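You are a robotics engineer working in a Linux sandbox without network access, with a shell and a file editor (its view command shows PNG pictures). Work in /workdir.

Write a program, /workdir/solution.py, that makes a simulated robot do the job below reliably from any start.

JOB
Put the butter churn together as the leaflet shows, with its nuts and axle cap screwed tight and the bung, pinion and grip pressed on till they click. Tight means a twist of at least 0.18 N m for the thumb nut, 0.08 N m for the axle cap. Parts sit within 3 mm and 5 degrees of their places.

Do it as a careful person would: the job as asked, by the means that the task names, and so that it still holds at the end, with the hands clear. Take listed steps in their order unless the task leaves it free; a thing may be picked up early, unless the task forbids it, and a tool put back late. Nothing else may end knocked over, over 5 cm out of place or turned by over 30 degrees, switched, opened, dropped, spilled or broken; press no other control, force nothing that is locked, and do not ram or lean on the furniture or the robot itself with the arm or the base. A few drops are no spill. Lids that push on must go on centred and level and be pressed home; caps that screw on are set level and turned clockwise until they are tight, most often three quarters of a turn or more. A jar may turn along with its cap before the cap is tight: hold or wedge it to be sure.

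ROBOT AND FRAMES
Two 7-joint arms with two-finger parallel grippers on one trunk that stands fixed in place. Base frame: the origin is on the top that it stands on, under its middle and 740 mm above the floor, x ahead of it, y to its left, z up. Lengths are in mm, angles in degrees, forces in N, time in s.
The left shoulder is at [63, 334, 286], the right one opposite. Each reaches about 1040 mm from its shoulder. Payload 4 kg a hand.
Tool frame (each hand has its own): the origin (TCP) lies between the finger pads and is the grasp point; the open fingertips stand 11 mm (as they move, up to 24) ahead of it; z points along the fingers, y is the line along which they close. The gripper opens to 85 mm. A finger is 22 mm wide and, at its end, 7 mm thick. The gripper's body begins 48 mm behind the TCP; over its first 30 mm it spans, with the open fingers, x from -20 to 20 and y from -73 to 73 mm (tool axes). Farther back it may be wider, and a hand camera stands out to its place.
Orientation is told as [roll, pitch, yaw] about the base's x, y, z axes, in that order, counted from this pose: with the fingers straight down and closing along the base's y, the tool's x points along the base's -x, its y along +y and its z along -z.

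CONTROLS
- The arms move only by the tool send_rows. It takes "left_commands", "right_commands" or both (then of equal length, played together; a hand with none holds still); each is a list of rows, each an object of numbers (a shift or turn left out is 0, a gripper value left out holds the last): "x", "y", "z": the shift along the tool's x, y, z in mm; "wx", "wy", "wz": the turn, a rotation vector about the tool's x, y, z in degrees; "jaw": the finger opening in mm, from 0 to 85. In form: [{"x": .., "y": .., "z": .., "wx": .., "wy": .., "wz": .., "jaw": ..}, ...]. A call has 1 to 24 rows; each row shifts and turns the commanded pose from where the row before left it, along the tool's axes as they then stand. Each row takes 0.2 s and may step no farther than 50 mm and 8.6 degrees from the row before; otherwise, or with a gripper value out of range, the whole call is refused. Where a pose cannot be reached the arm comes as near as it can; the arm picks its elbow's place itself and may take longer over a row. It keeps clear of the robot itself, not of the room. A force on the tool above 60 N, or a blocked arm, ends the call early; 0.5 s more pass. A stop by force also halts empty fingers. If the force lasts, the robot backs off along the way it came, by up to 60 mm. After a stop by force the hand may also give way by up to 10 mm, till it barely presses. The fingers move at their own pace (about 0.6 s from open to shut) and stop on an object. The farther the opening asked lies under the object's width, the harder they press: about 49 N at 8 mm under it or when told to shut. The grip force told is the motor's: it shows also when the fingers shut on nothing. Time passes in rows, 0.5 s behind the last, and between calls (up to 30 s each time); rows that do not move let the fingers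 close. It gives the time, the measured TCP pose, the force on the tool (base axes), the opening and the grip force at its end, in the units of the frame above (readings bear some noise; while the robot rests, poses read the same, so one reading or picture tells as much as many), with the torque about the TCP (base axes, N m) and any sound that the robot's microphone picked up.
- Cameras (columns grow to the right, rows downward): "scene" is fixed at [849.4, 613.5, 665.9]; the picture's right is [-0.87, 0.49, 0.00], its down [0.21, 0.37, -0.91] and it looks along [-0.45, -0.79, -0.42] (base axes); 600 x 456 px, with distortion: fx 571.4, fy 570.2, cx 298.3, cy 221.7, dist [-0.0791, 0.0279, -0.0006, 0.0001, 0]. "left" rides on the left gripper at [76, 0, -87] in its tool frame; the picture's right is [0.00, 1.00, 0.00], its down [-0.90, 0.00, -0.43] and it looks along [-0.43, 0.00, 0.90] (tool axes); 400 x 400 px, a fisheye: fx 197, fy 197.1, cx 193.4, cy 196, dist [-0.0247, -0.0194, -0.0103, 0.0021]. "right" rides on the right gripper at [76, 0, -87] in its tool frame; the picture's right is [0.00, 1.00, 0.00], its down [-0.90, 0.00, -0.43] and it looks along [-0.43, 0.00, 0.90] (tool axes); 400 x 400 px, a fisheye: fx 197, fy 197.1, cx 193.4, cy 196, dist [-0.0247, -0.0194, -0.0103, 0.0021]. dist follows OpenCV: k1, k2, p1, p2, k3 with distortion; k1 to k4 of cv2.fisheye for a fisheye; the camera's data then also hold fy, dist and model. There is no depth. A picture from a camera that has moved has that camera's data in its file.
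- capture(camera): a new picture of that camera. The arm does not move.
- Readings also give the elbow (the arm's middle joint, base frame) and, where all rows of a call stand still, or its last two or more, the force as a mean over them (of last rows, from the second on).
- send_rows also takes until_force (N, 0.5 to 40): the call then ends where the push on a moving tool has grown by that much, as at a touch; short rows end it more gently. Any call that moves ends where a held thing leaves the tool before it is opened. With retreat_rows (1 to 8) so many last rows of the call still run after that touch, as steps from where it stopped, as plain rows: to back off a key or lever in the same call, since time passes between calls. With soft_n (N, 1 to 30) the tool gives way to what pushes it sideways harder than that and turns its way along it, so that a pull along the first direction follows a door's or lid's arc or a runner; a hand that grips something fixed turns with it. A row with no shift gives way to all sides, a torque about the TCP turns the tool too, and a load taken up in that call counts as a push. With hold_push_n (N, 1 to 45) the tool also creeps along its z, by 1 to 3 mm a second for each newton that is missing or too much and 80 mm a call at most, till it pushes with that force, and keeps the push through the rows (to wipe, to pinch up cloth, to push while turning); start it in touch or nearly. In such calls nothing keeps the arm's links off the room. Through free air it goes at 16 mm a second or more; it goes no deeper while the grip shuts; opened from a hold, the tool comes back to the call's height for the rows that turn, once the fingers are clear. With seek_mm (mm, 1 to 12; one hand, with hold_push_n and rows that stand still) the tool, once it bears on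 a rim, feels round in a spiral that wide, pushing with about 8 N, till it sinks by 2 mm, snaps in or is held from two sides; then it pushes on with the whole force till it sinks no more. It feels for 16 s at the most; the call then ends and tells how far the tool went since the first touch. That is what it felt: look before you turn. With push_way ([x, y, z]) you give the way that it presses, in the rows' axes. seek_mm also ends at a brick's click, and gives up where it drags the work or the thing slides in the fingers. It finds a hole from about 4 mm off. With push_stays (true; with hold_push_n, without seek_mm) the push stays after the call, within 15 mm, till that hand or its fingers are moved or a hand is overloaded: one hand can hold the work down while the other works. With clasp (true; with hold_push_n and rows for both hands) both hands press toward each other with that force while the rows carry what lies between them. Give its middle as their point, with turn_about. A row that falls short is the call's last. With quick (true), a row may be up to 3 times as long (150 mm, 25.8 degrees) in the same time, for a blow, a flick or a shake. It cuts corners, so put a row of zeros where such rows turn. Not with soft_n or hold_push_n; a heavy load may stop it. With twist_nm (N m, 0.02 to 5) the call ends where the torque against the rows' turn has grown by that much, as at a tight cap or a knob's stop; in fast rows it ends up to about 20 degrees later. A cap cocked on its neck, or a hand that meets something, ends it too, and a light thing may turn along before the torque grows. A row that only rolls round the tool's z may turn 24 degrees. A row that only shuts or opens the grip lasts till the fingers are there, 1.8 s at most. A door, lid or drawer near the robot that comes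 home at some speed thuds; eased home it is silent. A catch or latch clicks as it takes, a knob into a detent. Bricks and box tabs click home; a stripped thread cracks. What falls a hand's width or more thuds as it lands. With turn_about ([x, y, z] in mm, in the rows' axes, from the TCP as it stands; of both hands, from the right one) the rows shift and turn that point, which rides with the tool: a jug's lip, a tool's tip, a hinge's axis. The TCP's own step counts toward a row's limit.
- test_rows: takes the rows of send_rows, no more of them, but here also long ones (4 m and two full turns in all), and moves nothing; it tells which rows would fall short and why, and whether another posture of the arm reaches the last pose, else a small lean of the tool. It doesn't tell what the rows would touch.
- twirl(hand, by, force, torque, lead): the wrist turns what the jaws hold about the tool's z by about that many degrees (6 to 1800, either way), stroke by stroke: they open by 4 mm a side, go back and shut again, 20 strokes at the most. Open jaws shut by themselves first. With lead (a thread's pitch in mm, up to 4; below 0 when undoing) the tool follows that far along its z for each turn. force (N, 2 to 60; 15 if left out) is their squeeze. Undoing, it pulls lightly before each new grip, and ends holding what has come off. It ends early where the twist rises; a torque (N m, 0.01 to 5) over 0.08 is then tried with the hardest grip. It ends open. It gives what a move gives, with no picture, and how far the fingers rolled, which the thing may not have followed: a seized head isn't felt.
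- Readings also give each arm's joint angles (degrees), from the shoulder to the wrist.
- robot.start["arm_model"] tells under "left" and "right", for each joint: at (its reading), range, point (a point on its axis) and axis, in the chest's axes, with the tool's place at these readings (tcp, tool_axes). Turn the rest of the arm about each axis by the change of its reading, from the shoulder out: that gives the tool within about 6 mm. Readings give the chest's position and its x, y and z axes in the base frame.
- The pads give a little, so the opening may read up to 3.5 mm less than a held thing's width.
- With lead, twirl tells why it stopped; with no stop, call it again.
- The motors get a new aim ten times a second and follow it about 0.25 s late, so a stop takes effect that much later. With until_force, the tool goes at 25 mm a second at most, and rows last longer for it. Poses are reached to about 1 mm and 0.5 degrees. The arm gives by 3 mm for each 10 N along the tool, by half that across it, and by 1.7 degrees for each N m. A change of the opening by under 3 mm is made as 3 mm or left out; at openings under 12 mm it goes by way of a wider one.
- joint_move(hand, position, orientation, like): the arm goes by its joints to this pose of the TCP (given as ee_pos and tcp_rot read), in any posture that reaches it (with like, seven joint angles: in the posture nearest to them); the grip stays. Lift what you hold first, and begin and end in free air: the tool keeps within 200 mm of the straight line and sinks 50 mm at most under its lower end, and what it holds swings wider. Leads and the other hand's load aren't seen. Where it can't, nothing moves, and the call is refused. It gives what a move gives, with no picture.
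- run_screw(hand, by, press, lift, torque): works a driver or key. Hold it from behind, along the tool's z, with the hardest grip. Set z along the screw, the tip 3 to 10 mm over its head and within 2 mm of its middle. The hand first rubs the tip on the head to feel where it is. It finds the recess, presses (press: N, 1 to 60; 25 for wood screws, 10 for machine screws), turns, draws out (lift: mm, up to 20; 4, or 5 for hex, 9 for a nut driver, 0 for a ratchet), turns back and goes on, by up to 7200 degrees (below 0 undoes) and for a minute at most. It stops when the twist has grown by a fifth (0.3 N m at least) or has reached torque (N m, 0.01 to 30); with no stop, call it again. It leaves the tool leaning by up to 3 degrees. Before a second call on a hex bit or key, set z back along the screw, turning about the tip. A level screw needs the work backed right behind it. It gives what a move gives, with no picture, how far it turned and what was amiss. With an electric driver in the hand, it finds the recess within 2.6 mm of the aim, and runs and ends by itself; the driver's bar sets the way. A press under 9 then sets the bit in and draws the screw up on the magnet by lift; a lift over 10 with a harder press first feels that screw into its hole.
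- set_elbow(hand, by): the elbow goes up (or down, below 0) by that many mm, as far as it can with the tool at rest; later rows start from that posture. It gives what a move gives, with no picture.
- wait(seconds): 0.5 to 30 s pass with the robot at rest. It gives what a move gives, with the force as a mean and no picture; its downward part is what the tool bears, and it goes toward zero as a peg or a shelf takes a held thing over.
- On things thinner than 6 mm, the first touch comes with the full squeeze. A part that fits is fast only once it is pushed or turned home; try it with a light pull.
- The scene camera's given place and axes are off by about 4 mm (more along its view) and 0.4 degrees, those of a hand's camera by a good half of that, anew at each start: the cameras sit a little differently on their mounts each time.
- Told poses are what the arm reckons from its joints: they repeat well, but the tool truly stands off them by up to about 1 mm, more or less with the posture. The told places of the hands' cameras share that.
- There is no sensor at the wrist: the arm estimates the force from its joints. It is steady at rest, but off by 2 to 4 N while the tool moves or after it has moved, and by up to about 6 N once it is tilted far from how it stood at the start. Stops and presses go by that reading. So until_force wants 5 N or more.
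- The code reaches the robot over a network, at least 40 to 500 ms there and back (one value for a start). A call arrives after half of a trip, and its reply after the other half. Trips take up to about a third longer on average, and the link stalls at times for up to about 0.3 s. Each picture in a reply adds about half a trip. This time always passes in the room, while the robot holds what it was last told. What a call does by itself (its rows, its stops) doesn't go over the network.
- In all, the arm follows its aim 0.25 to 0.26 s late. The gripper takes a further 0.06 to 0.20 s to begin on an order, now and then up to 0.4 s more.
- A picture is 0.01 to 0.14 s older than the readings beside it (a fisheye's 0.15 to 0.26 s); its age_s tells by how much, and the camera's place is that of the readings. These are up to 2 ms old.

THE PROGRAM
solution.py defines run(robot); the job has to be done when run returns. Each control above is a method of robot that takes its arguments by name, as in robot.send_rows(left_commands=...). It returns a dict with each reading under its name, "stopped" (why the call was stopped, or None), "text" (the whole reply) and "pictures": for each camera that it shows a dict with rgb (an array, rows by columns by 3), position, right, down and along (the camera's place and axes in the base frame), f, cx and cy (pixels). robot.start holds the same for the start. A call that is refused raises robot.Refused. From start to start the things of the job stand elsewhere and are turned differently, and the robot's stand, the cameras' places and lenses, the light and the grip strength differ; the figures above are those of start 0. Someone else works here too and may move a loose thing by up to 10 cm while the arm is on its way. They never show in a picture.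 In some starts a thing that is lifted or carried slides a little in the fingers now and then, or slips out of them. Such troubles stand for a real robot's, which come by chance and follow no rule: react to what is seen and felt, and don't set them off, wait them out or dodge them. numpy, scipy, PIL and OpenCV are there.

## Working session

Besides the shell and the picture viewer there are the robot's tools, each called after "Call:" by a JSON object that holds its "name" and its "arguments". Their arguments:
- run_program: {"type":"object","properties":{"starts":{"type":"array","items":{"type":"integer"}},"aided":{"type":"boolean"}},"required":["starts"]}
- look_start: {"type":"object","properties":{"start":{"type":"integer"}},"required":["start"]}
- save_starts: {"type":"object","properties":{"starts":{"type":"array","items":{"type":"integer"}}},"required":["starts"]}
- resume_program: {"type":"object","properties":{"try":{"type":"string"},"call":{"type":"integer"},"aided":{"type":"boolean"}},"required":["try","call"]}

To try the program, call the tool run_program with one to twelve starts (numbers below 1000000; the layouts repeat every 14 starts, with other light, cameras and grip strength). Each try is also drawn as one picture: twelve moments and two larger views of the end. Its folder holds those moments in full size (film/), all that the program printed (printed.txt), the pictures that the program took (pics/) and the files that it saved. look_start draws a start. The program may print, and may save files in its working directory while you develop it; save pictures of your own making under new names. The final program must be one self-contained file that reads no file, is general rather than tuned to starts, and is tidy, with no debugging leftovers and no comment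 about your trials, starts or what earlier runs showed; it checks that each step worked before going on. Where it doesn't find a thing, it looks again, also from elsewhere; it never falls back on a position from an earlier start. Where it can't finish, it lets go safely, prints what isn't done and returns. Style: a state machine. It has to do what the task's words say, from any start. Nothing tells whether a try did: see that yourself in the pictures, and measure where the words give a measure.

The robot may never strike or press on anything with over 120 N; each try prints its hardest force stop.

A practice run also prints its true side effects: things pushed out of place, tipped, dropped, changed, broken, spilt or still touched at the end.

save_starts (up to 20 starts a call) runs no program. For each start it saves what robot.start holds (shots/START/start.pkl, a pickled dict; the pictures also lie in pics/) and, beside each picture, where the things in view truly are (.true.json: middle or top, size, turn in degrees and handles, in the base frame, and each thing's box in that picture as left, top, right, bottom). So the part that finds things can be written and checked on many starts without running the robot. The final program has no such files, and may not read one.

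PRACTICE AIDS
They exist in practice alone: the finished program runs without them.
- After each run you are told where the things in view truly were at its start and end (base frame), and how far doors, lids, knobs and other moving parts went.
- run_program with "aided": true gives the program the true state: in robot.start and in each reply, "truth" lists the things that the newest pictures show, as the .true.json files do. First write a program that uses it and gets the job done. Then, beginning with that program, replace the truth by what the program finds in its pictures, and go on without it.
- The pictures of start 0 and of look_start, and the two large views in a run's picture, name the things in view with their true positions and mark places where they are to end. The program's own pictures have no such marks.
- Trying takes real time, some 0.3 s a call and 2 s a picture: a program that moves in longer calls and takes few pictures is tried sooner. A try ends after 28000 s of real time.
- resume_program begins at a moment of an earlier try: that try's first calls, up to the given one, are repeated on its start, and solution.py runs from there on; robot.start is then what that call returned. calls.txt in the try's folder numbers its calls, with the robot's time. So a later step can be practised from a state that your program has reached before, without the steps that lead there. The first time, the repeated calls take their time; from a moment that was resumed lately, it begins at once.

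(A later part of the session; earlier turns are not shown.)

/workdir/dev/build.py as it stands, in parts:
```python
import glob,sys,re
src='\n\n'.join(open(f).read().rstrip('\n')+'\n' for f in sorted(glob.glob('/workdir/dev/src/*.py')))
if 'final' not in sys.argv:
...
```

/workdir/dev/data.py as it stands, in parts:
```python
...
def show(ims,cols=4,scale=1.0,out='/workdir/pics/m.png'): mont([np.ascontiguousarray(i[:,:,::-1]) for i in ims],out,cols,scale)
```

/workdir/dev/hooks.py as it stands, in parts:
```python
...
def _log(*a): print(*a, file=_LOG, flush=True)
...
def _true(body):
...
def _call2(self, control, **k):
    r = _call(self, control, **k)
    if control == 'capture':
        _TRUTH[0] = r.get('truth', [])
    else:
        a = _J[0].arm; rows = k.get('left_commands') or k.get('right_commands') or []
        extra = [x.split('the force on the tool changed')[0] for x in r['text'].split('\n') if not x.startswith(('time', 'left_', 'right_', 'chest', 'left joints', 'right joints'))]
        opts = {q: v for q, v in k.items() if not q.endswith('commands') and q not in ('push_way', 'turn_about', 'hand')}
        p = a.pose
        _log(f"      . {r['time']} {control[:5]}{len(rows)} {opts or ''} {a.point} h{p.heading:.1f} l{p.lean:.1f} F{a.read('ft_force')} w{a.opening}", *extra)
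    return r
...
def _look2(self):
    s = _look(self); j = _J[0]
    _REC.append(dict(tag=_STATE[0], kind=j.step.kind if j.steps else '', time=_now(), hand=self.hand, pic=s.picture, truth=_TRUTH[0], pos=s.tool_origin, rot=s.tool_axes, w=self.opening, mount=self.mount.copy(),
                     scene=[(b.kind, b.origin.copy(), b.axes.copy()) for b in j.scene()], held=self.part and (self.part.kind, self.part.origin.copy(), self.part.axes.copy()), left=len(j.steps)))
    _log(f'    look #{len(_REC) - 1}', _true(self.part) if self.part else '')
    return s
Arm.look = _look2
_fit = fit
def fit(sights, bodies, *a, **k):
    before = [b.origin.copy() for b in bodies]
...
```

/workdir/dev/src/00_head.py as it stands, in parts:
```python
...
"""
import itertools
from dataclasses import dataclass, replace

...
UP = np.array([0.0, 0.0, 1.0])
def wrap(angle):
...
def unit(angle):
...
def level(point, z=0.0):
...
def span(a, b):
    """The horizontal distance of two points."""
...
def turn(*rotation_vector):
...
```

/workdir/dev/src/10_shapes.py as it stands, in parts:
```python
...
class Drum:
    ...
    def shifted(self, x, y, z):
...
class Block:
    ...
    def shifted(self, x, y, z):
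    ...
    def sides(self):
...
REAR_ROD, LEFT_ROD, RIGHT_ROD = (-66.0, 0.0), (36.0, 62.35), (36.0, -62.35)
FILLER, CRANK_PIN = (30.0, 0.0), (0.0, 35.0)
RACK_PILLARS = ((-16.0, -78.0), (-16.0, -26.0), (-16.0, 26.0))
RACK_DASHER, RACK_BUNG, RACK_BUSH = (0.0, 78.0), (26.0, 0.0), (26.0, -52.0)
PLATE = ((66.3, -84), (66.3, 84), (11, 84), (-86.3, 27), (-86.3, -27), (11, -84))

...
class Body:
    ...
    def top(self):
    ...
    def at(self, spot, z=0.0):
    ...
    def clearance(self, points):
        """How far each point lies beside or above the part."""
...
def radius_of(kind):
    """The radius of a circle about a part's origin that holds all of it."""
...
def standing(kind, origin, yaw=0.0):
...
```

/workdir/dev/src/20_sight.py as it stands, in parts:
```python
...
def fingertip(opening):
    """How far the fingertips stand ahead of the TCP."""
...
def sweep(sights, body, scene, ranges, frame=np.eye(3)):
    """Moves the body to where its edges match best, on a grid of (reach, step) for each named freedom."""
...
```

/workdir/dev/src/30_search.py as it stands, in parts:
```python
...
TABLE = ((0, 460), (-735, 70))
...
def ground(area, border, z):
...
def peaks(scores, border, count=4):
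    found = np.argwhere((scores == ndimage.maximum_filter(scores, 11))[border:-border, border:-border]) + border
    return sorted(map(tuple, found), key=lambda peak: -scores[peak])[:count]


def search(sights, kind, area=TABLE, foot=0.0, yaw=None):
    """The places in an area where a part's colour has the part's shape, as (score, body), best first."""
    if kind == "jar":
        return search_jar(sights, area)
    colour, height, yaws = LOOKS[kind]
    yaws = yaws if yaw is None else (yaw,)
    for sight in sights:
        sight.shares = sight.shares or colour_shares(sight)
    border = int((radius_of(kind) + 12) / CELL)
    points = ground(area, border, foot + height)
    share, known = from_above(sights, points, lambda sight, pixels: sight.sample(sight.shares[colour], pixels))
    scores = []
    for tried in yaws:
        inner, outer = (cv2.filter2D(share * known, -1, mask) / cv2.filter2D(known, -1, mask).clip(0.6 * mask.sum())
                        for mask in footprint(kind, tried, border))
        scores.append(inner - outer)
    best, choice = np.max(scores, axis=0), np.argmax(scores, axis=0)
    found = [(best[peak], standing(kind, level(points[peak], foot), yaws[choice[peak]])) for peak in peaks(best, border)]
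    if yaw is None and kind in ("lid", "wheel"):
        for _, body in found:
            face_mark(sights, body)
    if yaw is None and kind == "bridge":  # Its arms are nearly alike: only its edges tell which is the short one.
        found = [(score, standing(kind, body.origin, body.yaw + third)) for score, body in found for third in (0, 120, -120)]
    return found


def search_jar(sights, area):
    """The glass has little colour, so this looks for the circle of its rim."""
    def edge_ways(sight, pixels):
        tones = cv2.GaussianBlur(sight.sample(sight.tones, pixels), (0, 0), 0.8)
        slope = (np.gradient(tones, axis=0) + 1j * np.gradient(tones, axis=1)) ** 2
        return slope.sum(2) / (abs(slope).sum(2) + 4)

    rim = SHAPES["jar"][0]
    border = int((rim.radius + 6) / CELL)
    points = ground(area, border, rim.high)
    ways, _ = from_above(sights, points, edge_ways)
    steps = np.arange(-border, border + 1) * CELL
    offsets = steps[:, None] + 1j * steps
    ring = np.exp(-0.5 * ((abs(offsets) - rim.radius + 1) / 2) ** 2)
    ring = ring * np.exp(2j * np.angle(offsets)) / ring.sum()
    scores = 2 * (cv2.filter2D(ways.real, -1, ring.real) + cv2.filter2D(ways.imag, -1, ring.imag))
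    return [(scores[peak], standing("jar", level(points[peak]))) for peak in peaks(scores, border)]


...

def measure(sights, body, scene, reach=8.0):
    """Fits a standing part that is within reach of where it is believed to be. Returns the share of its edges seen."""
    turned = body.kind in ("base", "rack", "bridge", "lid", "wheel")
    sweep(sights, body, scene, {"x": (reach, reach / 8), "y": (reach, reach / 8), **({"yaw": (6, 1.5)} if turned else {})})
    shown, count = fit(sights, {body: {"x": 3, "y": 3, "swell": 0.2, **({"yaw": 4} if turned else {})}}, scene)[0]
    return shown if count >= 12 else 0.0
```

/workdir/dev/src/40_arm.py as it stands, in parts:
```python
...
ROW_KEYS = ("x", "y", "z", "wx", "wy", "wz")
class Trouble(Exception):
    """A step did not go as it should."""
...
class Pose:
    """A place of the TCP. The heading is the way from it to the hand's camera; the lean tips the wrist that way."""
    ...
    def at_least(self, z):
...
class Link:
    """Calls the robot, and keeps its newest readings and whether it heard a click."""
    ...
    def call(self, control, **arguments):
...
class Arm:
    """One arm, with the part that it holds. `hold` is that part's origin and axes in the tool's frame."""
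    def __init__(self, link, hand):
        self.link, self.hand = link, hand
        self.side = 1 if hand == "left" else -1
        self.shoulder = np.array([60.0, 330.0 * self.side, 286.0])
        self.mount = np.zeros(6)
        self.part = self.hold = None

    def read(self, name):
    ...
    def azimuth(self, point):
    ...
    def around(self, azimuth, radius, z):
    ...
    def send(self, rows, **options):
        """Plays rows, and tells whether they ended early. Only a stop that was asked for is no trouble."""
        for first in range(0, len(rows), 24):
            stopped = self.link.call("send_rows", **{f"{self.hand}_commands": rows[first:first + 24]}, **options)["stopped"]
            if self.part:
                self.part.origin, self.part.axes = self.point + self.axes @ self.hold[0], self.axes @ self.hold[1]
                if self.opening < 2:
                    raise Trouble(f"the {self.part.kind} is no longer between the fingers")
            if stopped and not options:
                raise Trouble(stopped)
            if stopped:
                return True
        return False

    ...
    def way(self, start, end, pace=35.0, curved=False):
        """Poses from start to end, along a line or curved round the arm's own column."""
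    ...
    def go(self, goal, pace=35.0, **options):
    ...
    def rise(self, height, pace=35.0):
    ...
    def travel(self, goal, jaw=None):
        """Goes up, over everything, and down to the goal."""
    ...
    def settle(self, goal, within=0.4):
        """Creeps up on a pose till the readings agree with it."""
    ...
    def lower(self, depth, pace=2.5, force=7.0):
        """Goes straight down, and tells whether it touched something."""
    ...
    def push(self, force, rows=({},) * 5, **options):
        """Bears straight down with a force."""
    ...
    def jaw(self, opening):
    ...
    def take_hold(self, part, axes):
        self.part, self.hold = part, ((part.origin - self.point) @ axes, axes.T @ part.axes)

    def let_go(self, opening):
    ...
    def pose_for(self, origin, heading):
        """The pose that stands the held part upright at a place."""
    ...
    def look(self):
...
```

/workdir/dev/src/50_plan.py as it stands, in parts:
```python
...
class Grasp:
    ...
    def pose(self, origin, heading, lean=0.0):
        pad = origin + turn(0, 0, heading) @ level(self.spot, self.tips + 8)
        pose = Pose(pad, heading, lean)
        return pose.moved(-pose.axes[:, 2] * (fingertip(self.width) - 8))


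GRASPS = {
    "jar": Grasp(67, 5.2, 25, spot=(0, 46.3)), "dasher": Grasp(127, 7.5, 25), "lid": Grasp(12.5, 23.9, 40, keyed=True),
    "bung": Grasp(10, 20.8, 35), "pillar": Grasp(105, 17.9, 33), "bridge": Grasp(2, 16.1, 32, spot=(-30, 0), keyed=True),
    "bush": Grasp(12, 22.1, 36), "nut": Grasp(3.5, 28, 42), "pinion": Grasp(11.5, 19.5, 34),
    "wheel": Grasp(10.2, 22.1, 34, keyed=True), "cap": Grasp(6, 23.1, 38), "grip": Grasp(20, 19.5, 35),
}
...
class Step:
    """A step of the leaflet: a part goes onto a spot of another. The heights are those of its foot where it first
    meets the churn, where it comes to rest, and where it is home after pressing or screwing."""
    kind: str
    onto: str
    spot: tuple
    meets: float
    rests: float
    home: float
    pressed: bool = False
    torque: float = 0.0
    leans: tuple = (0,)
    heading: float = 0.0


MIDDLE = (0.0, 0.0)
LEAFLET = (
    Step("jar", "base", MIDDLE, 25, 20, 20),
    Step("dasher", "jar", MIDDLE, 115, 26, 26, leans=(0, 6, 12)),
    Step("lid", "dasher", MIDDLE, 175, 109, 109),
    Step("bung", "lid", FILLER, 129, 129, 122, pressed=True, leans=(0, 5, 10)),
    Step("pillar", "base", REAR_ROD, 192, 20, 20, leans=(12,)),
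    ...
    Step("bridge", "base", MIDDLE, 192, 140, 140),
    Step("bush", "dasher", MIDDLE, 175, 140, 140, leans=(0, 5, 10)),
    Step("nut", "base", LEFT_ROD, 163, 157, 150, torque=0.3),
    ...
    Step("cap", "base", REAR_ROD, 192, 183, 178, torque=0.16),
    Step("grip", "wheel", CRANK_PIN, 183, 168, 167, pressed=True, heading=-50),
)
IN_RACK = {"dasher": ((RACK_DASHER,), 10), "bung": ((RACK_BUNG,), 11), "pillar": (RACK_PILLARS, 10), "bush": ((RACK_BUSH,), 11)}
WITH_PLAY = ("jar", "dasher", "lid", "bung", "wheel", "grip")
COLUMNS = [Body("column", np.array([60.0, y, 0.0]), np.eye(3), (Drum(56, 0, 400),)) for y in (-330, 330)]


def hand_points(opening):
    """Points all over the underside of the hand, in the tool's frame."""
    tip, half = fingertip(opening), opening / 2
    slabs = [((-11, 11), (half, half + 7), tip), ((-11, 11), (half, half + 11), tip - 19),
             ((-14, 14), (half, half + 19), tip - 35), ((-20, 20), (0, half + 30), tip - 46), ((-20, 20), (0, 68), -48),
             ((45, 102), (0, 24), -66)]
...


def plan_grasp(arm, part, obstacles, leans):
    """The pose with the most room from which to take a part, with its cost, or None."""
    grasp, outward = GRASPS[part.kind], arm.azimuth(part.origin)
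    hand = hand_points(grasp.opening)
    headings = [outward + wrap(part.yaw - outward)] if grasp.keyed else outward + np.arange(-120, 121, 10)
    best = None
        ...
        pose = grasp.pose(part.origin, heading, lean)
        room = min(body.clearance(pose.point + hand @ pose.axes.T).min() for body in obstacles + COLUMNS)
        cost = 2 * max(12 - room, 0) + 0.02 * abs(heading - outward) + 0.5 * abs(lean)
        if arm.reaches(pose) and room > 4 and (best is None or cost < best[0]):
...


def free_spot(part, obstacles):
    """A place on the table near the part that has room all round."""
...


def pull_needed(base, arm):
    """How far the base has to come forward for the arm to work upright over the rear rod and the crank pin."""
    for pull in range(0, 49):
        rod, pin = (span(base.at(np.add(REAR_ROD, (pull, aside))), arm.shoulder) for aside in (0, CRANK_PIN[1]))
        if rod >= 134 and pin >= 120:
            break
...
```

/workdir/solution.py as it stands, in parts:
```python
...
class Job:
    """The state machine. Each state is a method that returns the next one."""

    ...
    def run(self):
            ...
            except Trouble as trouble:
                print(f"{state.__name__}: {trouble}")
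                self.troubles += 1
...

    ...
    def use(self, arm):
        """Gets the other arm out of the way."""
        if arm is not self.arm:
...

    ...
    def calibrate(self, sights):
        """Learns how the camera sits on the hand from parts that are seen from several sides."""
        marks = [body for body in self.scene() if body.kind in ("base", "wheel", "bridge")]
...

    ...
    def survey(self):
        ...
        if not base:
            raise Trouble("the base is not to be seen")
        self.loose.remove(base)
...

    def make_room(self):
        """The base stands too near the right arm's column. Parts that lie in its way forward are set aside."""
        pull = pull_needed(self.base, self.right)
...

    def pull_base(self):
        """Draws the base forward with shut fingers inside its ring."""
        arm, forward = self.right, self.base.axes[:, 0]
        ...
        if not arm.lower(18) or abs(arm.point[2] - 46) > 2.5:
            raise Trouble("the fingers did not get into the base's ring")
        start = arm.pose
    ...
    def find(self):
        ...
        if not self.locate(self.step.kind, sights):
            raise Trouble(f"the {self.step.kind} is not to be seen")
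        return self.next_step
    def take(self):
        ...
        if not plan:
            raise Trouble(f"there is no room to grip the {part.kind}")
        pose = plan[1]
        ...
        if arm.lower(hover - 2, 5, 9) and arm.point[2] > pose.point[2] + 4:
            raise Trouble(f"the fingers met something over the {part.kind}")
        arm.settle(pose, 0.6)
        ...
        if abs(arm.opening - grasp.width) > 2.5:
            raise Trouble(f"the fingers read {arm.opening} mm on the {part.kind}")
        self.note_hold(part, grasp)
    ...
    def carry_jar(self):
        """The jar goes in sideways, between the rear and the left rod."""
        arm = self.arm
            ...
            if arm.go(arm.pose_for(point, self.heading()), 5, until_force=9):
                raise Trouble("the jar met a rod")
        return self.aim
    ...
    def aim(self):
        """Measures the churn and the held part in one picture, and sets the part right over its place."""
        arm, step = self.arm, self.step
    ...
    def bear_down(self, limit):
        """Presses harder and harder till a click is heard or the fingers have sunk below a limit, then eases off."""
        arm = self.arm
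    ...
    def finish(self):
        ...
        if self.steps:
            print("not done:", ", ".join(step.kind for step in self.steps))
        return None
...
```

```bash
cd /workdir && cp -r dev/src /tmp/src_v1 && python3 - <<'E'
import re
def sub(f,a,b):
    p='/workdir/dev/src/'+f; s=open(p).read(); assert s.count(a)==1,(f,a,s.count(a)); open(p,'w').write(s.replace(a,b))
sub('10_shapes.py','''RACK_PILLARS = ((-16.0, -78.0), (-16.0, -26.0), (-16.0, 26.0))
RACK_DASHER, RACK_BUNG, RACK_BUSH = (0.0, 78.0), (26.0, 0.0), (26.0, -52.0)
''','''RACK_PILLARS = ((-14.8, -79.4), (-14.8, -27.4), (-14.8, 24.6))
RACK_DASHER = (0.0, 76.6)
''')
sub('30_search.py','''def measure(sights, body, scene, reach=8.0):
    """Fits a standing part that is within reach of where it is believed to be. Returns the share of its edges seen."""
    turned = body.kind in ("base", "rack", "bridge", "lid", "wheel")
    sweep(sights, body, scene, {"x": (reach, reach / 8), "y": (reach, reach / 8), **({"yaw": (6, 1.5)} if turned else {})})
    shown, count = fit(sights, {body: {"x": 3, "y": 3, "swell": 0.2, **({"yaw": 4} if turned else {})}}, scene)[0]
    return shown if count >= 12 else 0.0
''','''def measure(sights, body, scene, reach=8.0, rise=0.0):
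    """Fits a standing part that is within `reach` sideways and `rise` upward of where it is believed to be.
    Returns the share of its edges that the pictures show."""
    ranges = {"x": (reach, reach / 8), "y": (reach, reach / 8), **({"z": (rise, 1)} if rise else {})}
    if body.kind in ("base", "rack", "bridge", "lid", "wheel"):
        ranges["yaw"] = (6, 1.5)
    sweep(sights, body, scene, ranges)
    spreads = {name: limit / 2 for name, (limit, _) in ranges.items()}
    shown, count = fit(sights, {body: {**spreads, "swell": 0.2}}, scene)[0]
    return shown if count >= 12 else 0.0
''')
sub('40_arm.py','''        self.part = self.hold = None
''','''        self.part = self.hold = self.width = None
''')
sub('40_arm.py','''                if self.opening < 2:
                    raise Trouble(f"the {self.part.kind} is no longer between the fingers")
''','''                if abs(self.opening - self.width) > 3 or "left the tool" in (stopped or ""):
                    lost, self.part = self.part, None
                    raise Trouble(f"the {lost.kind} slipped out of the fingers")
''')
sub('40_arm.py','''        self.part, self.hold = part, ((part.origin - self.point) @ axes, axes.T @ part.axes)
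''','''        self.part, self.width = part, self.opening
        self.hold = (part.origin - self.point) @ axes, axes.T @ part.axes
''')
sub('50_plan.py','''    """A step of the leaflet: a part goes onto a spot of another. The heights are those of its foot where it first
    meets the churn, where it comes to rest, and where it is home after pressing or screwing."""
''','''    """A step of the leaflet: a part goes onto a spot of another. The heights are those of its foot where it first
    meets the churn, where it comes to rest, and where it is home after pressing or screwing. A part with a guide
    (part, spot, height) is first slid over that down to the height, and then draws it along to its own spot."""
''')
sub('50_plan.py','''    heading: float = 0.0


MIDDLE''','''    heading: float = 0.0
    guide: tuple = ()


MIDDLE''')
sub('50_plan.py','Step("lid", "dasher", MIDDLE, 175, 109, 109),','Step("lid", "jar", MIDDLE, 175, 109, 109, guide=("dasher", MIDDLE, 126)),')
sub('50_plan.py','Step("bush", "dasher", MIDDLE, 175, 140, 140, leans=(0, 5, 10)),','Step("bush", "base", MIDDLE, 175, 140, 140, leans=(0, 5, 10), guide=("dasher", MIDDLE, 159)),')
sub('50_plan.py','Step("grip", "wheel", CRANK_PIN, 183, 168, 167, pressed=True, heading=-50),','Step("grip", "base", CRANK, 183, 168, 167, pressed=True, heading=-50, guide=("wheel", CRANK_PIN, 177)),')
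sub('50_plan.py','MIDDLE = (0.0, 0.0)\n','MIDDLE, CRANK = (0.0, 0.0), (REAR_ROD[0], CRANK_PIN[1])\n')
sub('50_plan.py','''IN_RACK = {"dasher": ((RACK_DASHER,), 10), "bung": ((RACK_BUNG,), 11), "pillar": (RACK_PILLARS, 10), "bush": ((RACK_BUSH,), 11)}
WITH_PLAY = ("jar", "dasher", "lid", "bung", "wheel", "grip")
''','''SOCKETS = {"dasher": (RACK_DASHER,), "pillar": RACK_PILLARS}
RACK_FOOT = {"dasher": 10, "pillar": 10, "bung": 11, "bush": 11}
WITH_PLAY = ("jar", "dasher", "lid", "bung", "wheel", "grip")
FREE_TO_TURN = ("lid", "wheel")
''')
sub('50_plan.py','''def plan_grasp(arm, part, obstacles, leans):''','''def room_for(pose, opening, obstacles):
    """How near the hand comes to anything at a pose."""
    points = pose.point + hand_points(opening) @ pose.axes.T
    return min(body.clearance(points).min() for body in obstacles + COLUMNS)


def plan_grasp(arm, part, obstacles, leans):''')
sub('50_plan.py','''    hand = hand_points(grasp.opening)
''','')
sub('50_plan.py','''        room = min(body.clearance(pose.point + hand @ pose.axes.T).min() for body in obstacles + COLUMNS)
''','''        room = room_for(pose, grasp.opening, obstacles)
''')
sub('50_plan.py','def hand_points(opening):','@functools.cache\ndef hand_points(opening):')
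sub('00_head.py','import itertools\n','import functools\nimport itertools\nfrom collections import Counter\n')
sub('50_plan.py','''        rod, pin = (span(base.at(np.add(REAR_ROD, (pull, aside))), arm.shoulder) for aside in (0, CRANK_PIN[1]))
''','''        rod, pin = (span(base.at(np.add(spot, (pull, 0))), arm.shoulder) for spot in (REAR_ROD, CRANK))
''')
E
cat > dev/src/60_job.py <<'E'
# ---------------------------------------------------------------- the job

# The least colour score and the least share of edges with which a part counts as found, in the order of the search.
EVIDENCE = {"base": (0.45, 0.3), "wheel": (0.6, 0.35), "bridge": (0.55, 0.35), "rack": (0.42, 0.35), "lid": (0.6, 0.42),
            "jar": (0.0, 0.33), "dasher": (0.0, 0.3), "pillar": (0.0, 0.35), "bung": (0.5, 0.3), "bush": (0.45, 0.3),
            "nut": (0.55, 0.3), "pinion": (0.62, 0.3), "cap": (0.52, 0.3), "grip": (0.6, 0.3)}
PARKED = {"left": Pose(np.array([330.0, 130.0, 330.0]), -35), "right": Pose(np.array([250.0, -620.0, 330.0]), -55)}
LOOKOUTS = {
    "right": [Pose(np.array(point, float), heading) for point, heading in (
        ((161, -520, 290), -62), ((272, -367, 290), -65), ((272, -367, 290), -10), ((272, -367, 290), 45), ((245, -185, 290), 38))],
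    "left": [Pose(np.array([190.0, -150.0, 280.0]), heading) for heading in (-60, 0, 40)],
}
VIEW_HEIGHT = 240.0
MOUNT_SPREAD = (3, 3, 3, 0.3, 0.3, 0.3)
TRIES = 6


def area_round(point, reach):
    return tuple((middle - reach, middle + reach) for middle in point[:2])


class Job:
    """The state machine. Each state is a method that returns the next one."""

    def __init__(self, robot):
        self.link = Link(robot)
        self.left, self.right = Arm(self.link, "left"), Arm(self.link, "right")
        self.arm = self.left
        self.steps = list(LEAFLET)
        self.loose, self.churn = [], {}
        self.part, self.clearing, self.fastened, self.troubles = None, False, False, 0

    def run(self):
        state = self.survey
        while state:
            try:
                state = state()
            except Trouble as trouble:
                print(f"{state.__name__}: {trouble}")
                self.troubles += 1
                state = self.recover if self.troubles <= TRIES else self.finish if state != self.finish else None
        if self.steps:
            print("not done:", ", ".join(step.kind for step in self.steps))

    @property
    def step(self):
        return self.steps[0]

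    @property
    def base(self):
        return self.churn["base"]

    @property
    def rack(self):
        return next((body for body in self.loose if body.kind == "rack"), None)

    def scene(self, without=None):
        return [body for body in (*self.loose, *self.churn.values()) if body is not without]

    def use(self, arm):
        """Gets the other arm out of the way."""
        if arm is not self.arm:
            self.arm.travel(PARKED[self.arm.hand])
            self.arm = arm

    def target(self, z):
        return level(self.churn[self.step.onto].at(self.step.spot), z)

    def entry(self, z):
        """Where the part first has to go onto the churn."""
        onto, spot, _ = self.step.guide or (self.step.onto, self.step.spot, None)
        return level(self.churn[onto].at(spot), z)

    def over_its_spot(self, part):
        return part and not self.clearing and part.origin[2] > 15 and span(part.origin, self.target(0)) < 12

    # ------------------------------------------------------------ seeing

    def look_round(self):
        """Pictures of the whole table, from other places after each trouble."""
        sights = []
        for pose in LOOKOUTS[self.arm.hand]:
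            self.arm.travel(pose.moved(min(self.troubles, 1) * 25 * unit(137 * self.troubles)))
            sights.append(self.arm.look())
        return sights

    def look_over(self, point):
        """Two pictures of a place, from the left and from the right."""
        arm, sights = self.arm, []
        outward = arm.azimuth(point)
        above = arm.around(outward, max(span(point, arm.shoulder), 140), VIEW_HEIGHT)
        for heading in sorted((outward - 55, outward + 55), key=lambda heading: abs(heading - arm.pose.heading)):
            arm.travel(Pose(above, heading), jaw=60)
            sights.append(arm.look())
        return sights

    def candidates(self, kind, sights, area):
        """Where a part may be, on the table or on the rack, as (colour score, body)."""
        found, rack = [] if kind in SOCKETS else search(sights, kind, area), self.rack
        if rack and kind in SOCKETS:
            found += [(1.0, standing(kind, rack.at(spot, RACK_FOOT[kind]))) for spot in SOCKETS[kind]]
        elif rack and kind in RACK_FOOT:
            found += search(sights, kind, area_round(rack.origin, 100), RACK_FOOT[kind])
        return [(score, body) for score, body in found
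                if all(other.clearance(body.at(MIDDLE, 5)[None])[0] > 4 for other in self.scene())]

    def locate(self, kind, sights, area=TABLE):
        """Adds the likeliest part of a kind that is not yet known to the loose parts."""
        least_score, least_shown = EVIDENCE[kind]
        found = [(score, measure(sights, body, self.scene()), body)
                 for score, body in self.candidates(kind, sights, area) if score > least_score]
        found = [(score + 2 * shown, body) for score, shown, body in found if shown > least_shown]
        if found:
            self.loose.append(max(found, key=lambda entry: entry[0])[1])

    def missing(self):
        """The kinds of the parts that are still needed and whose place is not known."""
        needed = Counter(["rack", *(step.kind for step in self.steps)]) - Counter(body.kind for body in self.loose)
        return sorted(needed.elements(), key=list(EVIDENCE).index)

    def calibrate(self, sights):
        """Learns how the camera sits on the hand from parts that are seen from several sides."""
        marks = [body for body in self.scene() if body.kind in ("base", "wheel", "bridge")]
        for _ in range(2):
            fit(sights, {body: {"x": 5, "y": 5, "yaw": 3, "swell": 0.3} for body in marks}, self.scene(),
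                mount_spread=MOUNT_SPREAD)

    def track(self, sights, also=(), reach=4.0):
        """Measures the base anew, and looks for it nearby if it has been moved. What stands on it goes with it."""
        base, scene = self.base, [*self.scene(self.base), *also]
        moved = replace(base)
        if measure(sights, moved, scene, reach) < 0.4:
            found = [replace(body, solids=base.solids) for _, body in search(sights, "base", area_round(base.origin, 120))]
            shown = [measure(sights, body, self.loose) for body in found]
            if max(shown, default=0) < 0.4:
                raise Trouble("the base is not to be seen")
            moved = found[np.argmax(shown)]
        origin, axes = base.origin, base.axes
        for body in self.churn.values():
            body.origin, body.axes = moved.at(MIDDLE) + moved.axes @ ((body.origin - origin) @ axes), moved.axes @ axes.T @ body.axes

    def confirm(self, part, sights, reach=20.0, rise=0.0):
        """Measures a part within reach of where it is believed to be, or forgets it."""
        least_score, least_shown = EVIDENCE[part.kind]
        found = [(1.0, part)]
        if part.kind not in SOCKETS:
            found = search(sights, part.kind, area_round(part.origin, reach), part.origin[2], part.yaw)
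        if found and found[0][0] > 0.6 * least_score:
            part.origin = found[0][1].origin
            if measure(sights, part, self.scene(), 5, rise) > least_shown:
                return
        self.loose = [body for body in self.loose if body is not part]
        part.origin = level(part.origin)
        raise Trouble(f"the {part.kind} is not where it should be")

    def regard(self, sight):
        """Measures how the held part hangs in the fingers. It may have slid down between them."""
        arm, part = self.arm, self.arm.part
        slid = replace(part)
        sweep([sight], slid, self.scene(), {"z": (10, 0.5)})
        spreads = {"x": 1, "swell": 0.2, **({"yaw": 3} if part.kind in FREE_TO_TURN else {})}
        if slid.origin[2] < part.origin[2] - 3.5:
            part.origin, spreads["z"] = slid.origin, 2
        fit([sight], {part: spreads}, self.scene(), turn(0, 0, arm.pose.heading))
        arm.take_hold(part, arm.axes)

    # ------------------------------------------------------------ getting ready

    def survey(self):
        self.use(self.right)
        sights = self.look_round()
        self.loose = []
        for kind in ("base", "wheel", "bridge"):
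            self.locate(kind, sights)
        if not self.loose or self.loose[0].kind != "base":
            raise Trouble("the base is not to be seen")
        self.churn["base"] = self.loose.pop(0)
        self.arm.travel(Pose(level(self.base.origin, VIEW_HEIGHT), self.base.yaw))
        sights.append(self.arm.look())
        self.calibrate(sights)
        for kind in self.missing():
            self.locate(kind, sights)
        return self.next_step

    def find(self):
        """Looks for what is missing: first where the last part was, then all over the table."""
        self.use(self.right)
        sights = self.look_over(self.part.origin) if self.part else []
        for kind in self.missing() if sights else ():
            self.locate(kind, sights, area_round(self.part.origin, 120))
        if self.missing():
            sights += self.look_round()
            if self.rack and measure(sights, self.rack, self.scene()) < EVIDENCE["rack"][1]:
                self.loose = [body for body in self.loose if body.kind != "rack" and body.kind not in RACK_FOOT]
            for kind in self.missing():
                self.locate(kind, sights)
        if self.step.kind in self.missing():
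            raise Trouble(f"the {self.step.kind} is not to be seen")
        return self.next_step

    def make_room(self):
        """The base stands too near the right arm's column. Parts that lie in its way forward are set aside."""
        self.use(self.right)
        pulled = standing("base", self.base.at((pull_needed(self.base, self.right) + 3, 0)), self.base.yaw)
        for part in self.loose:
            if part.kind in GRASPS and pulled.clearance(part.origin[None])[0] < radius_of(part.kind) + 3:
                self.part, self.clearing = part, True
                return self.take
        return self.pull_base

    def pull_base(self):
        """Draws the base forward with shut fingers inside its ring."""
        arm = self.arm
        arm.travel(Pose(self.base.at((40, 0), 200), self.base.yaw, 22), jaw=0)
        self.track([arm.look()])
        pull, forward = pull_needed(self.base, arm), self.base.axes[:, 0]
        above = Pose(self.base.at((40, 0), 190), self.base.yaw, 22)
        arm.settle(above, 1)
        arm.lower(130, 5)
        arm.settle(above.moved(-131 * UP), 1)
        if not arm.lower(18) or abs(arm.point[2] - 46.7) > 3.5:
            raise Trouble("the fingers did not get into the base's ring")
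        start = arm.pose
        for _ in range(12):
            gone = (arm.point - start.point) @ forward
            if gone > pull + 6:
                break
            arm.go(start.moved(forward * min(gone + 10, pull + 8)), 4)
        arm.go(arm.pose.moved(4 * UP - 15 * forward), 6)
        self.base.origin = self.base.origin + forward * max(gone - 6, 0)
        arm.go(Pose(self.base.at((40, 0), 70), start.heading, 22))
        arm.travel(Pose(level(self.base.origin, VIEW_HEIGHT), self.base.yaw), jaw=40)
        self.track([arm.look()], reach=10)
        if pull_needed(self.base, arm) > max(pull - 3, 2):
            raise Trouble("the base did not come forward")
        return self.next_step

    # ------------------------------------------------------------ taking a part

    def next_step(self):
        if not self.steps or self.troubles >= TRIES:
            return self.finish
        self.clearing = False
        if self.step.kind in self.missing():
            return self.find
        if self.step.kind == "jar" and self.troubles < TRIES - 2 and pull_needed(self.base, self.right) > 2:
            return self.make_room
        self.use(self.left if self.step.kind == "jar" else self.right)
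        if not self.arm.mount.any():
            self.calibrate(self.look_round())
        parts = [part for part in self.loose if part.kind == self.step.kind]
        plans = [(plan_grasp(self.arm, part, self.scene(part), self.step.leans), part) for part in parts]
        plans = [(plan[0], part) for plan, part in plans if plan]
        self.clearing = not plans
        self.part = min(plans, key=lambda entry: entry[0])[1] if plans else parts[0]
        return self.take

    def take(self):
        """Measures a part from two sides, grips it and lifts it clear."""
        arm, part, grasp = self.arm, self.part, GRASPS[self.part.kind]
        plan = plan_grasp(arm, part, self.scene(part), (0, 8, 14, 20) if self.clearing else self.step.leans)
        if not plan:
            raise Trouble(f"there is no room to grip the {part.kind}")
        pose = plan[1]
        arm.travel(side_view(arm, level(part.origin, VIEW_HEIGHT), pose.heading), jaw=grasp.opening)
        sights = [arm.look()]
        self.confirm(part, sights)
        arm.travel(grasp.over(part, pose))
        sights.append(arm.look())
        self.confirm(part, sights[1:])
        perched = replace(part)
        if self.troubles and part.origin[2] > 5:
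            measure(sights, perched, self.scene(part), 5, 7)
        if abs(perched.origin[2] - part.origin[2]) > 3:
            part.origin = perched.origin
        measure(sights, part, self.scene(), 4)
        self.grip(part, pose)
        self.loose.remove(part)
        arm.rise(45 if part.kind == "pillar" else 25, 8)
        return self.set_aside if self.clearing else self.carry

    def grip(self, part, pose):
        """Goes down round a part and shuts the fingers. They centre it between them, and square the bridge to them."""
        arm, grasp = self.arm, GRASPS[part.kind]
        over = grasp.over(part, pose)
        pose = grasp.pose(part.origin, over.heading, over.lean)
        arm.settle(over, 1)
        if arm.lower(over.point[2] - pose.point[2] - 2, 5, 9) and arm.point[2] > pose.point[2] + 4:
            raise Trouble(f"the fingers met something over the {part.kind}")
        arm.settle(pose, 0.6)
        arm.jaw(0)
        if abs(arm.opening - grasp.width) > 2.5:
            raise Trouble(f"the fingers read {arm.opening} mm on the {part.kind}")
        pose = arm.pose
        if part.kind == "bridge":
            part.axes = turn(0, 0, pose.heading)
        across = unit(pose.heading + 90)
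        part.origin = part.origin + across * ((pose.point - part.origin) @ across - grasp.spot[1])
        arm.take_hold(part, pose.axes)

    def set_aside(self):
        arm, part = self.arm, self.arm.part
        spot = free_spot(part, self.scene())
        pose = arm.pose_for(spot + 8 * UP, arm.azimuth(spot))
        arm.travel(pose)
        arm.settle(pose, 1)
        arm.lower(14)
        arm.let_go(GRASPS[part.kind].opening)
        self.loose.append(standing(part.kind, level(part.origin), part.yaw))
        arm.rise(50)
        return self.next_step

    # ------------------------------------------------------------ putting it on

    def placing(self, origin):
        """The pose that holds the part at a place, turned as the leaflet shows."""
        arm = self.arm
        twist = wrap(arm.pose.heading - arm.part.yaw) if GRASPS[self.step.kind].keyed else 0
        return arm.pose_for(origin, self.base.yaw + self.step.heading + twist)

    def carry(self):
        arm, height = self.arm, self.step.meets + 22
        if self.over_its_spot(arm.part):
            arm.rise(height - arm.part.origin[2], 8)
        elif self.step.kind == "jar":
            return self.thread_jar
        else:
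            arm.travel(self.placing(self.entry(height)))
        return self.aim

    def thread_jar(self):
        """The jar goes in sideways, between the rear and the left rod."""
        arm = self.arm
        gap = np.add(REAR_ROD, LEFT_ROD) / 2
        outside = gap + 75 * unit(121)[:2]
        start = self.base.at(outside, 50)
        arm.rise(50 - arm.part.origin[2])
        for point in (np.array([start[0], max(arm.part.origin[1], start[1]), 50]), start):
            arm.go(self.placing(point), 25)
        self.track([arm.look()], [arm.part])
        arm.settle(self.placing(self.base.at(outside, 50)), 1)
        for spot in (gap, MIDDLE):
            if arm.go(self.placing(self.base.at(spot, 50)), 5, until_force=9):
                arm.go(self.placing(self.base.at(outside, 50)), 10)
                raise Trouble("the jar met a rod")
        return self.aim

    def aim(self):
        """Measures the churn and the held part in one picture, and sets the part right over its place."""
        arm, sight = self.arm, self.arm.look()
        self.track([sight], [arm.part])
        self.regard(sight)
        over = self.placing(self.entry(self.step.meets + 9))
        arm.go(over, 10)
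        arm.settle(over)
        self.link.clicked = False
        return self.insert

    def insert(self):
        arm, step = self.arm, self.step
        if step.guide:
            self.ease_down(step.guide[2])
        arm.settle(self.placing(self.target(arm.part.origin[2])))
        self.ease_down(step.rests)
        if step.kind in FREE_TO_TURN:
            self.regard(arm.look())
            arm.settle(replace(arm.pose, heading=self.placing(arm.part.origin).heading), 0.6)
        return self.press if step.pressed else self.screw if step.torque else self.release

    def ease_down(self, height):
        """Lowers the part to a height. Where it catches on an edge, it is eased over it."""
        arm, kind = self.arm, self.step.kind

        def look_again():
            self.regard(arm.look())

        def wiggle():
            pivot = (arm.part.at(REAR_ROD if kind == "bridge" else MIDDLE) - arm.point) @ arm.axes
            swings = [{"wz": way * (0.4 if kind == "bridge" else 1.2)} for way in [1] * 4 + [-1] * 8 + [1] * 4]
            arm.push(8, [{}] * 2 + swings, turn_about=pivot.tolist())

        remedies = [functools.partial(arm.push, 8), look_again]
        for width in (1.5, 2.5, 4):
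            remedies += [wiggle] * (kind in ("bridge", "wheel")) + [functools.partial(arm.push, 8, seek_mm=width)]
        while arm.part.origin[2] > height - 2:
            arm.lower(arm.part.origin[2] - height + 4)
            if arm.part.origin[2] < height + 2:
                return
            if not remedies:
                raise Trouble(f"the {kind} stays {arm.part.origin[2] - height:.0f} mm too high")
            remedies.pop(0)()

    def bear_down(self, limit):
        """Presses harder and harder till a click is heard or the fingers have sunk below a limit, then eases off."""
        arm = self.arm
        down = dict(zip(ROW_KEYS, (-1.5 * UP @ arm.axes).tolist()))
        start, sent, idle = arm.point[2], 0.0, arm.read("ft_force")[2]
        while not self.link.clicked and arm.read("ft_force")[2] - idle < 48 and arm.point[2] > limit and sent < 40:
            arm.send([down, {}])
            sent += 1.5
        arm.rise(max(sent - (start - arm.point[2]), 0), 5)
        self.fastened = self.link.clicked

    def press(self):
        self.bear_down(self.arm.point[2] - (self.part.origin[2] - self.step.home) - 4)
        return self.release if self.fastened else self.press_on_top

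    def press_on_top(self):
        """The part slid in the fingers before it clicked, so the shut fingers press on its top."""
        arm, step = self.arm, self.step
        tall = self.part.top - self.part.origin[2] + fingertip(0)
        over = Pose(self.target(step.rests + tall + 8), arm.pose.heading)
        arm.let_go(GRASPS[step.kind].opening)
        arm.go(over, 10)
        arm.jaw(0)
        arm.settle(over)
        arm.lower(12)
        self.bear_down(step.home + tall - 4)
        return self.release

    def screw(self):
        arm, step = self.arm, self.step
        arm.push(6)
        arm.part = None
        for _ in range(5):
            stopped = self.link.call("twirl", hand=arm.hand, by=720, force=25, torque=step.torque, lead=1.25)["stopped"]
            if stopped:
                self.fastened = "torque" in stopped
                break
        return self.release

    def release(self):
        arm = self.arm
        arm.let_go(GRASPS[self.step.kind].opening)
        arm.rise(VIEW_HEIGHT - arm.point[2] if arm is self.right else 45, 15)
        return self.check

    def check(self):
        """Looks from two sides whether the part sits at its place, and makes it part of the churn."""
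        self.use(self.right)
        step, part = self.step, self.part
        sights = self.look_over(self.target(0))
        part.origin, part.axes = self.target(step.home), self.base.axes
        self.track(sights, [part])
        part.origin = self.target(step.home)
        self.confirm(part, sights, 6, 8)
        off, high = span(part.origin, self.target(0)), part.origin[2] - step.home
        askew = abs(wrap(part.yaw - self.base.yaw)) if step.kind in FREE_TO_TURN else 0
        if high < 3:
            part.origin = level(part.origin, step.home)
        if high > 3 or max(off, askew) > (3 if self.troubles > 1 else 2.4):
            print(f"the {step.kind} is {high:.1f} mm high, {off:.1f} mm aside and {askew:.1f} degrees askew")
            return self.regrip
        if (step.pressed or step.torque) and not self.fastened:
            print(f"the {step.kind} is not fast")
            return self.regrip
        if step.kind in WITH_PLAY:
            self.churn[step.kind] = part
        else:
            self.base.solids += tuple(solid.shifted(*step.spot, step.home) for solid in part.solids)
        movers = [body for body in self.churn.values() if body.kind in ("dasher", *FREE_TO_TURN)]
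        if movers:
            fit(sights, {body: {"x": 1.5, "y": 1.5, "yaw": 2, "swell": 0.2} for body in movers}, self.scene())
        self.steps.pop(0)
        self.part, self.fastened, self.troubles = None, False, 0
        return self.next_step

    def regrip(self):
        """Takes hold of a part that is on the churn but not right yet."""
        step, part, grasp = self.step, self.part, GRASPS[self.step.kind]
        self.troubles += 1
        if self.troubles >= TRIES:
            return self.finish
        self.use(self.left if step.kind == "jar" else self.right)
        pose = Pose(part.origin, self.base.yaw + step.heading, step.leans[0])
        self.arm.travel(grasp.over(part, pose), jaw=grasp.opening)
        self.grip(part, pose)
        return self.insert

    # ------------------------------------------------------------ trouble and the end

    def recover(self):
        arm = self.arm
        if arm.part and self.troubles < TRIES:
            return self.set_aside if self.clearing else self.carry
        if arm.part:
            return self.set_aside if arm is self.right else self.finish
        if self.part:
            arm.let_go(GRASPS[self.part.kind].opening)
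        arm.go(arm.pose.at_least(VIEW_HEIGHT), 20)
        if not self.churn:
            return self.survey
        if self.over_its_spot(self.part):
            return self.check
        return self.find if self.missing() else self.next_step

    def finish(self):
        """Sets down what the hand still holds, and takes the hand away."""
        arm = self.arm
        if arm.part:
            arm.lower(arm.part.origin[2] + 4)
            arm.let_go(GRASPS[arm.part.kind].opening)
        arm.travel(PARKED[arm.hand])
        return None


def run(robot):
    Job(robot).run()
E
python3 - <<'E'
def sub(f,a,b):
    p='/workdir/dev/src/'+f; s=open(p).read(); assert s.count(a)==1,(f,a,s.count(a)); open(p,'w').write(s.replace(a,b))
sub('50_plan.py','''        return pose.moved(-pose.axes[:, 2] * (fingertip(self.width) - 8))
''','''        return pose.moved(-pose.axes[:, 2] * (fingertip(self.width) - 8))

    def over(self, part, like):
        """The pose just over a part from which the hand goes down to grip it, turned like another pose."""
        heading = like.heading + wrap(part.yaw - like.heading) if self.keyed else like.heading
        return self.pose(level(part.origin, part.top + 16 - self.tips), heading, like.lean)
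''')
sub('50_plan.py','''def free_spot(''','''def side_view(arm, point, heading):
    """A pose at a point that is turned well away from a heading, to the side that has more room."""
    poses = [Pose(point, heading + swing) for swing in (-80, 80)]
    return max(poses, key=lambda pose: min(room_for(pose, 40, []), 20) - 0.05 * abs(pose.heading - arm.azimuth(point)))


def free_spot(''')
E
sed -n 1,12p dev/build.py; grep -n "RACK_" dev/vis.py dev/hooks.py
```

```text
import glob,sys,re
src='\n\n'.join(open(f).read().rstrip('\n')+'\n' for f in sorted(glob.glob('/workdir/dev/src/*.py')))
if 'final' not in sys.argv:
    job=open('/workdir/dev/src/60_job.py').read()
    names=set(re.findall(r'    def (\w+)\(self\):',job))-{'run','step','base','look_round','heading'}
    states=sorted(n for n in names if re.search(r'self\.'+n+r'\b(?!\()',job) and not re.search(r'@property\n    def '+n+r'\(',job))
    src+=f'\n\nSTATES = {states}\n'+open('/workdir/dev/hooks.py').read()
    for a in sys.argv[1:]: src+='\n'+open(a).read()
open('/workdir/solution.py','w').write(src)
compile(src,'solution.py','exec'); print(len(src.splitlines()),'lines', states if 'final' not in sys.argv else '')
dev/vis.py:17:        r=standing('rack',[0,0,0],ps[0].yaw); r.origin=level(np.mean([p.origin for p in ps],0))-r.axes@level(RACK_PILLARS[1]); out.append(r)
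```

```bash
cd /workdir && cat > /tmp/sub.py <<'E'
def sub(f,a,b):
    p='/workdir/dev/'+('' if f=='hooks.py' else 'src/')+f; s=open(p).read(); assert s.count(a)==1,(f,a,s.count(a)); open(p,'w').write(s.replace(a,b))
E
cp /tmp/sub.py dev/sub.py; python3 - <<'E'
import sys; sys.path.insert(0,'/workdir/dev')
from sub import sub
sub('30_search.py','''    found = np.argwhere((scores == ndimage.maximum_filter(scores, 11))[border:-border, border:-border]) + border
''','''    inner = scores[border:-border, border:-border]
    found = np.argwhere(inner == ndimage.maximum_filter(inner, 11)) + border
''')
sub('30_search.py','return search_jar(sights, area)','return search_jar(sights, area, foot)')
sub('30_search.py','def search_jar(sights, area):','def search_jar(sights, area, foot):')
sub('30_search.py','points = ground(area, border, rim.high)','points = ground(area, border, foot + rim.high)')
sub('30_search.py','standing("jar", level(points[peak]))','standing("jar", level(points[peak], foot))')
sub('60_job.py','''        found = [(1.0, part)]
        if part.kind not in SOCKETS:
            found = search(sights, part.kind, area_round(part.origin, reach), part.origin[2], part.yaw)
        if found and found[0][0] > 0.6 * least_score:
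            part.origin = found[0][1].origin
            if measure(sights, part, self.scene(), 5, rise) > least_shown:
                return
        self.loose = [body for body in self.loose if body is not part]
        part.origin = level(part.origin)
        raise Trouble(f"the {part.kind} is not where it should be")
''','''        score, found = 1.0, part
        if part.kind not in SOCKETS:
            score, found = search(sights, part.kind, area_round(part.origin, reach), part.origin[2], part.yaw)[0]
        if span(found.origin, part.origin) > 4:
            part.origin = found.origin
        if score < 0.6 * least_score or measure(sights, part, self.scene(), 6, rise) < least_shown:
            self.loose = [body for body in self.loose if body is not part]
            part.origin = level(part.origin)
            raise Trouble(f"the {part.kind} is not where it should be")
''')
sub('60_job.py','''        self.link.clicked = False
        return self.insert''','''        return self.insert''')
sub('60_job.py','''        self.clearing = False
        if self.step.kind in self.missing():''','''        self.clearing = self.fastened = self.link.clicked = False
        if self.step.kind in self.missing():''')
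sub('60_job.py','self.part, self.fastened, self.troubles = None, False, 0','self.part, self.troubles = None, 0')
sub('60_job.py','''            arm.let_go(GRASPS[arm.part.kind].opening)
        arm.travel(PARKED[arm.hand])''','''        arm.let_go(min(arm.opening + 16, 85))
        arm.travel(PARKED[arm.hand])''')
sub('hooks.py','''    _log(f'    look #{len(_REC) - 1}', _true(self.part) if self.part else '')
''','''    _log(f'    look #{len(_REC) - 1}', _true(self.part) if self.part else '')
    if _STATE[0] == 'find' and j.part:
        for t in _TRUTH[0]:
            if t['name'] in _NAMES and t['name'].split()[-1] == j.part.kind: _log('    TRUTH', t['name'], t['centre'], t['foot_top_z'], 'yaw', t['yaw'], 'tilt', t['tilt'])
''')
sub('hooks.py',"if not x.startswith(('time', ","if not x.startswith(('head pan', 'time', ")
sub('hooks.py','''def run(robot):''','''_print = print
def print(*a, **k):
    _print(*a, **k)
    if 'file' not in k and ':' not in str(a[0]): _log('  TROUBLE in check:', *a)
def run(robot):''')
E
python3 dev/build.py
```

```text
1433 lines ['aim', 'carry', 'check', 'find', 'finish', 'insert', 'make_room', 'next_step', 'press', 'press_on_top', 'pull_base', 'recover', 'regrip', 'release', 'screw', 'set_aside', 'survey', 'take', 'thread_jar']
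```

Call:
{"name": "run_program", "arguments": {"starts": [14,17], "aided": true}}

```text
start 14: the program ran to its end; ended at 473 s after 353 calls; force stops 0; side effects: none; picture: runs/019_start14/film.png
truly, at the start (base frame, mm): churn base middle [220.0, -387.0, 96.0], turned 91.0 degrees; churn jar middle [113.0, -218.0, 48.0], turned 88.0 degrees; paddle dasher middle [140.0, -553.0, 85.0], turned 114.0 degrees; churn lid middle [174.0, -90.0, 13.0], turned 79.0 degrees; pillar middle [69.0, -693.0, 70.0], turned 69.0 degrees; pillar middle [88.0, -644.0, 70.0], turned 69.0 degrees; pillar middle [107.0, -596.0, 70.0], turned 69.0 degrees; gear bridge middle [316.0, -607.0, 10.0], turned 108.0 degrees; bearing bush middle [118.0, -684.0, 20.0], turned 69.0 degrees; gear wheel middle [295.0, -230.0, 12.0], turned 90.0 degrees; filler bung middle [137.0, -636.0, 20.0], turned 69.0 degrees; thumb nut middle [431.0, -421.0, 7.0], turned 75.0 degrees; thumb nut middle [379.0, -415.0, 7.0], turned 68.0 degrees; pinion middle [366.0, -334.0, 12.0], turned 91.0 degrees; axle cap middle [430.0, -352.0, 10.0], turned 119.0 degrees; crank grip middle [323.0, -146.0, 20.0], turned 58.0 degrees
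truly, at the end (base frame, mm): churn base middle [241.0, -387.0, 96.0], turned 90.0 degrees; churn jar middle [113.0, -218.0, 48.0], turned 88.0 degrees; paddle dasher middle [140.0, -553.0, 85.0], turned 114.0 degrees; churn lid middle [174.0, -90.0, 13.0], turned 79.0 degrees; pillar middle [69.0, -693.0, 70.0], turned 69.0 degrees; pillar middle [88.0, -644.0, 70.0], turned 69.0 degrees; pillar middle [107.0, -596.0, 70.0], turned 69.0 degrees; gear bridge middle [316.0, -607.0, 10.0], turned 108.0 degrees; bearing bush middle [118.0, -684.0, 20.0], turned 69.0 degrees; gear wheel middle [295.0, -230.0, 12.0], turned 90.0 degrees; filler bung middle [137.0, -636.0, 20.0], turned 69.0 degrees; thumb nut middle [431.0, -421.0, 7.0], turned 75.0 degrees; thumb nut middle [379.0, -415.0, 7.0], turned 68.0 degrees; pinion middle [366.0, -334.0, 12.0], turned 91.0 degrees; axle cap middle [430.0, -352.0, 10.0], turned 119.0 degrees; crank grip middle [323.0, -146.0, 20.0], turned 58.0 degrees
pull_base: stopped in row 1 (right hand): the arm was blocked (hand on something outside); the commanded pose is now the measured one
take: the left hand does not get to [ 158. -214.  136.]
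take: the left hand does not get to [ 158. -213.  136.]
take: the left hand does not get to [ 158. -213.  136.]
take: the left hand does not get to [ 158. -214.  136.]
take: the left hand does not get to [ 158. -213.  136.]
not done: jar, dasher, lid, bung, pillar, pillar, pillar, bridge, bush, nut, nut, pinion, wheel, cap, grip

start 17: the program ran to its end; ended at 797 s after 562 calls; force stops 0; side effects: none; picture: runs/019_start17/film.png
truly, at the start (base frame, mm): churn base middle [227.0, -389.0, 96.0], turned 85.0 degrees; churn jar middle [170.0, -225.0, 48.0], turned 86.0 degrees; paddle dasher middle [53.0, -500.0, 85.0], turned 134.0 degrees; churn lid middle [185.0, -96.0, 13.0], turned 70.0 degrees; pillar middle [36.0, -656.0, 70.0], turned 89.0 degrees; pillar middle [37.0, -604.0, 70.0], turned 89.0 degrees; pillar middle [37.0, -552.0, 70.0], turned 89.0 degrees; gear bridge middle [270.0, -646.0, 10.0], turned 124.0 degrees; bearing bush middle [79.0, -630.0, 20.0], turned 89.0 degrees; gear wheel middle [295.0, -230.0, 12.0], turned 90.0 degrees; filler bung middle [79.0, -578.0, 20.0], turned 89.0 degrees; thumb nut middle [418.0, -383.0, 7.0], turned 67.0 degrees; thumb nut middle [387.0, -501.0, 7.0], turned 120.0 degrees; pinion middle [346.0, -320.0, 12.0], turned 88.0 degrees; axle cap middle [391.0, -247.0, 10.0], turned 70.0 degrees; crank grip middle [328.0, -111.0, 20.0], turned 125.0 degrees
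truly, at the end (base frame, mm): churn base middle [244.0, -391.0, 96.0], turned 85.0 degrees; churn jar middle [254.0, -392.0, 68.0], turned 167.0 degrees; paddle dasher middle [254.0, -393.0, 101.0], turned -131.0 degrees; churn lid middle [253.0, -393.0, 122.0], turned 86.0 degrees; pillar middle [189.0, -386.0, 80.0], turned 176.0 degrees; pillar middle [295.0, -333.0, 80.0], turned 177.0 degrees; pillar middle [284.0, -456.0, 80.0], turned 176.0 degrees; gear bridge middle [240.0, -391.0, 150.0], turned 85.0 degrees; bearing bush middle [78.0, -630.0, 20.0], turned 89.0 degrees; gear wheel middle [295.0, -230.0, 12.0], turned 90.0 degrees; filler bung middle [283.0, -395.0, 131.0], turned 100.0 degrees; thumb nut middle [445.0, -317.0, 7.0], turned 68.0 degrees; thumb nut middle [387.0, -501.0, 7.0], turned 120.0 degrees; pinion middle [346.0, -320.0, 12.0], turned 88.0 degrees; axle cap middle [391.0, -247.0, 10.0], turned 70.0 degrees; crank grip middle [328.0, -111.0, 20.0], turned 125.0 degrees
the lid is -0.1 mm high, 0.5 mm aside and 2.4 degrees askew
take: the bush is not where it should be
take: the fingers read 0.0 mm on the bush
take: the fingers read 0.0 mm on the bush
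take: the fingers read 0.0 mm on the bush
take: the fingers read 0.0 mm on the bush
take: the fingers read 0.0 mm on the bush
not done: bush, nut, nut, pinion, wheel, cap, grip
```

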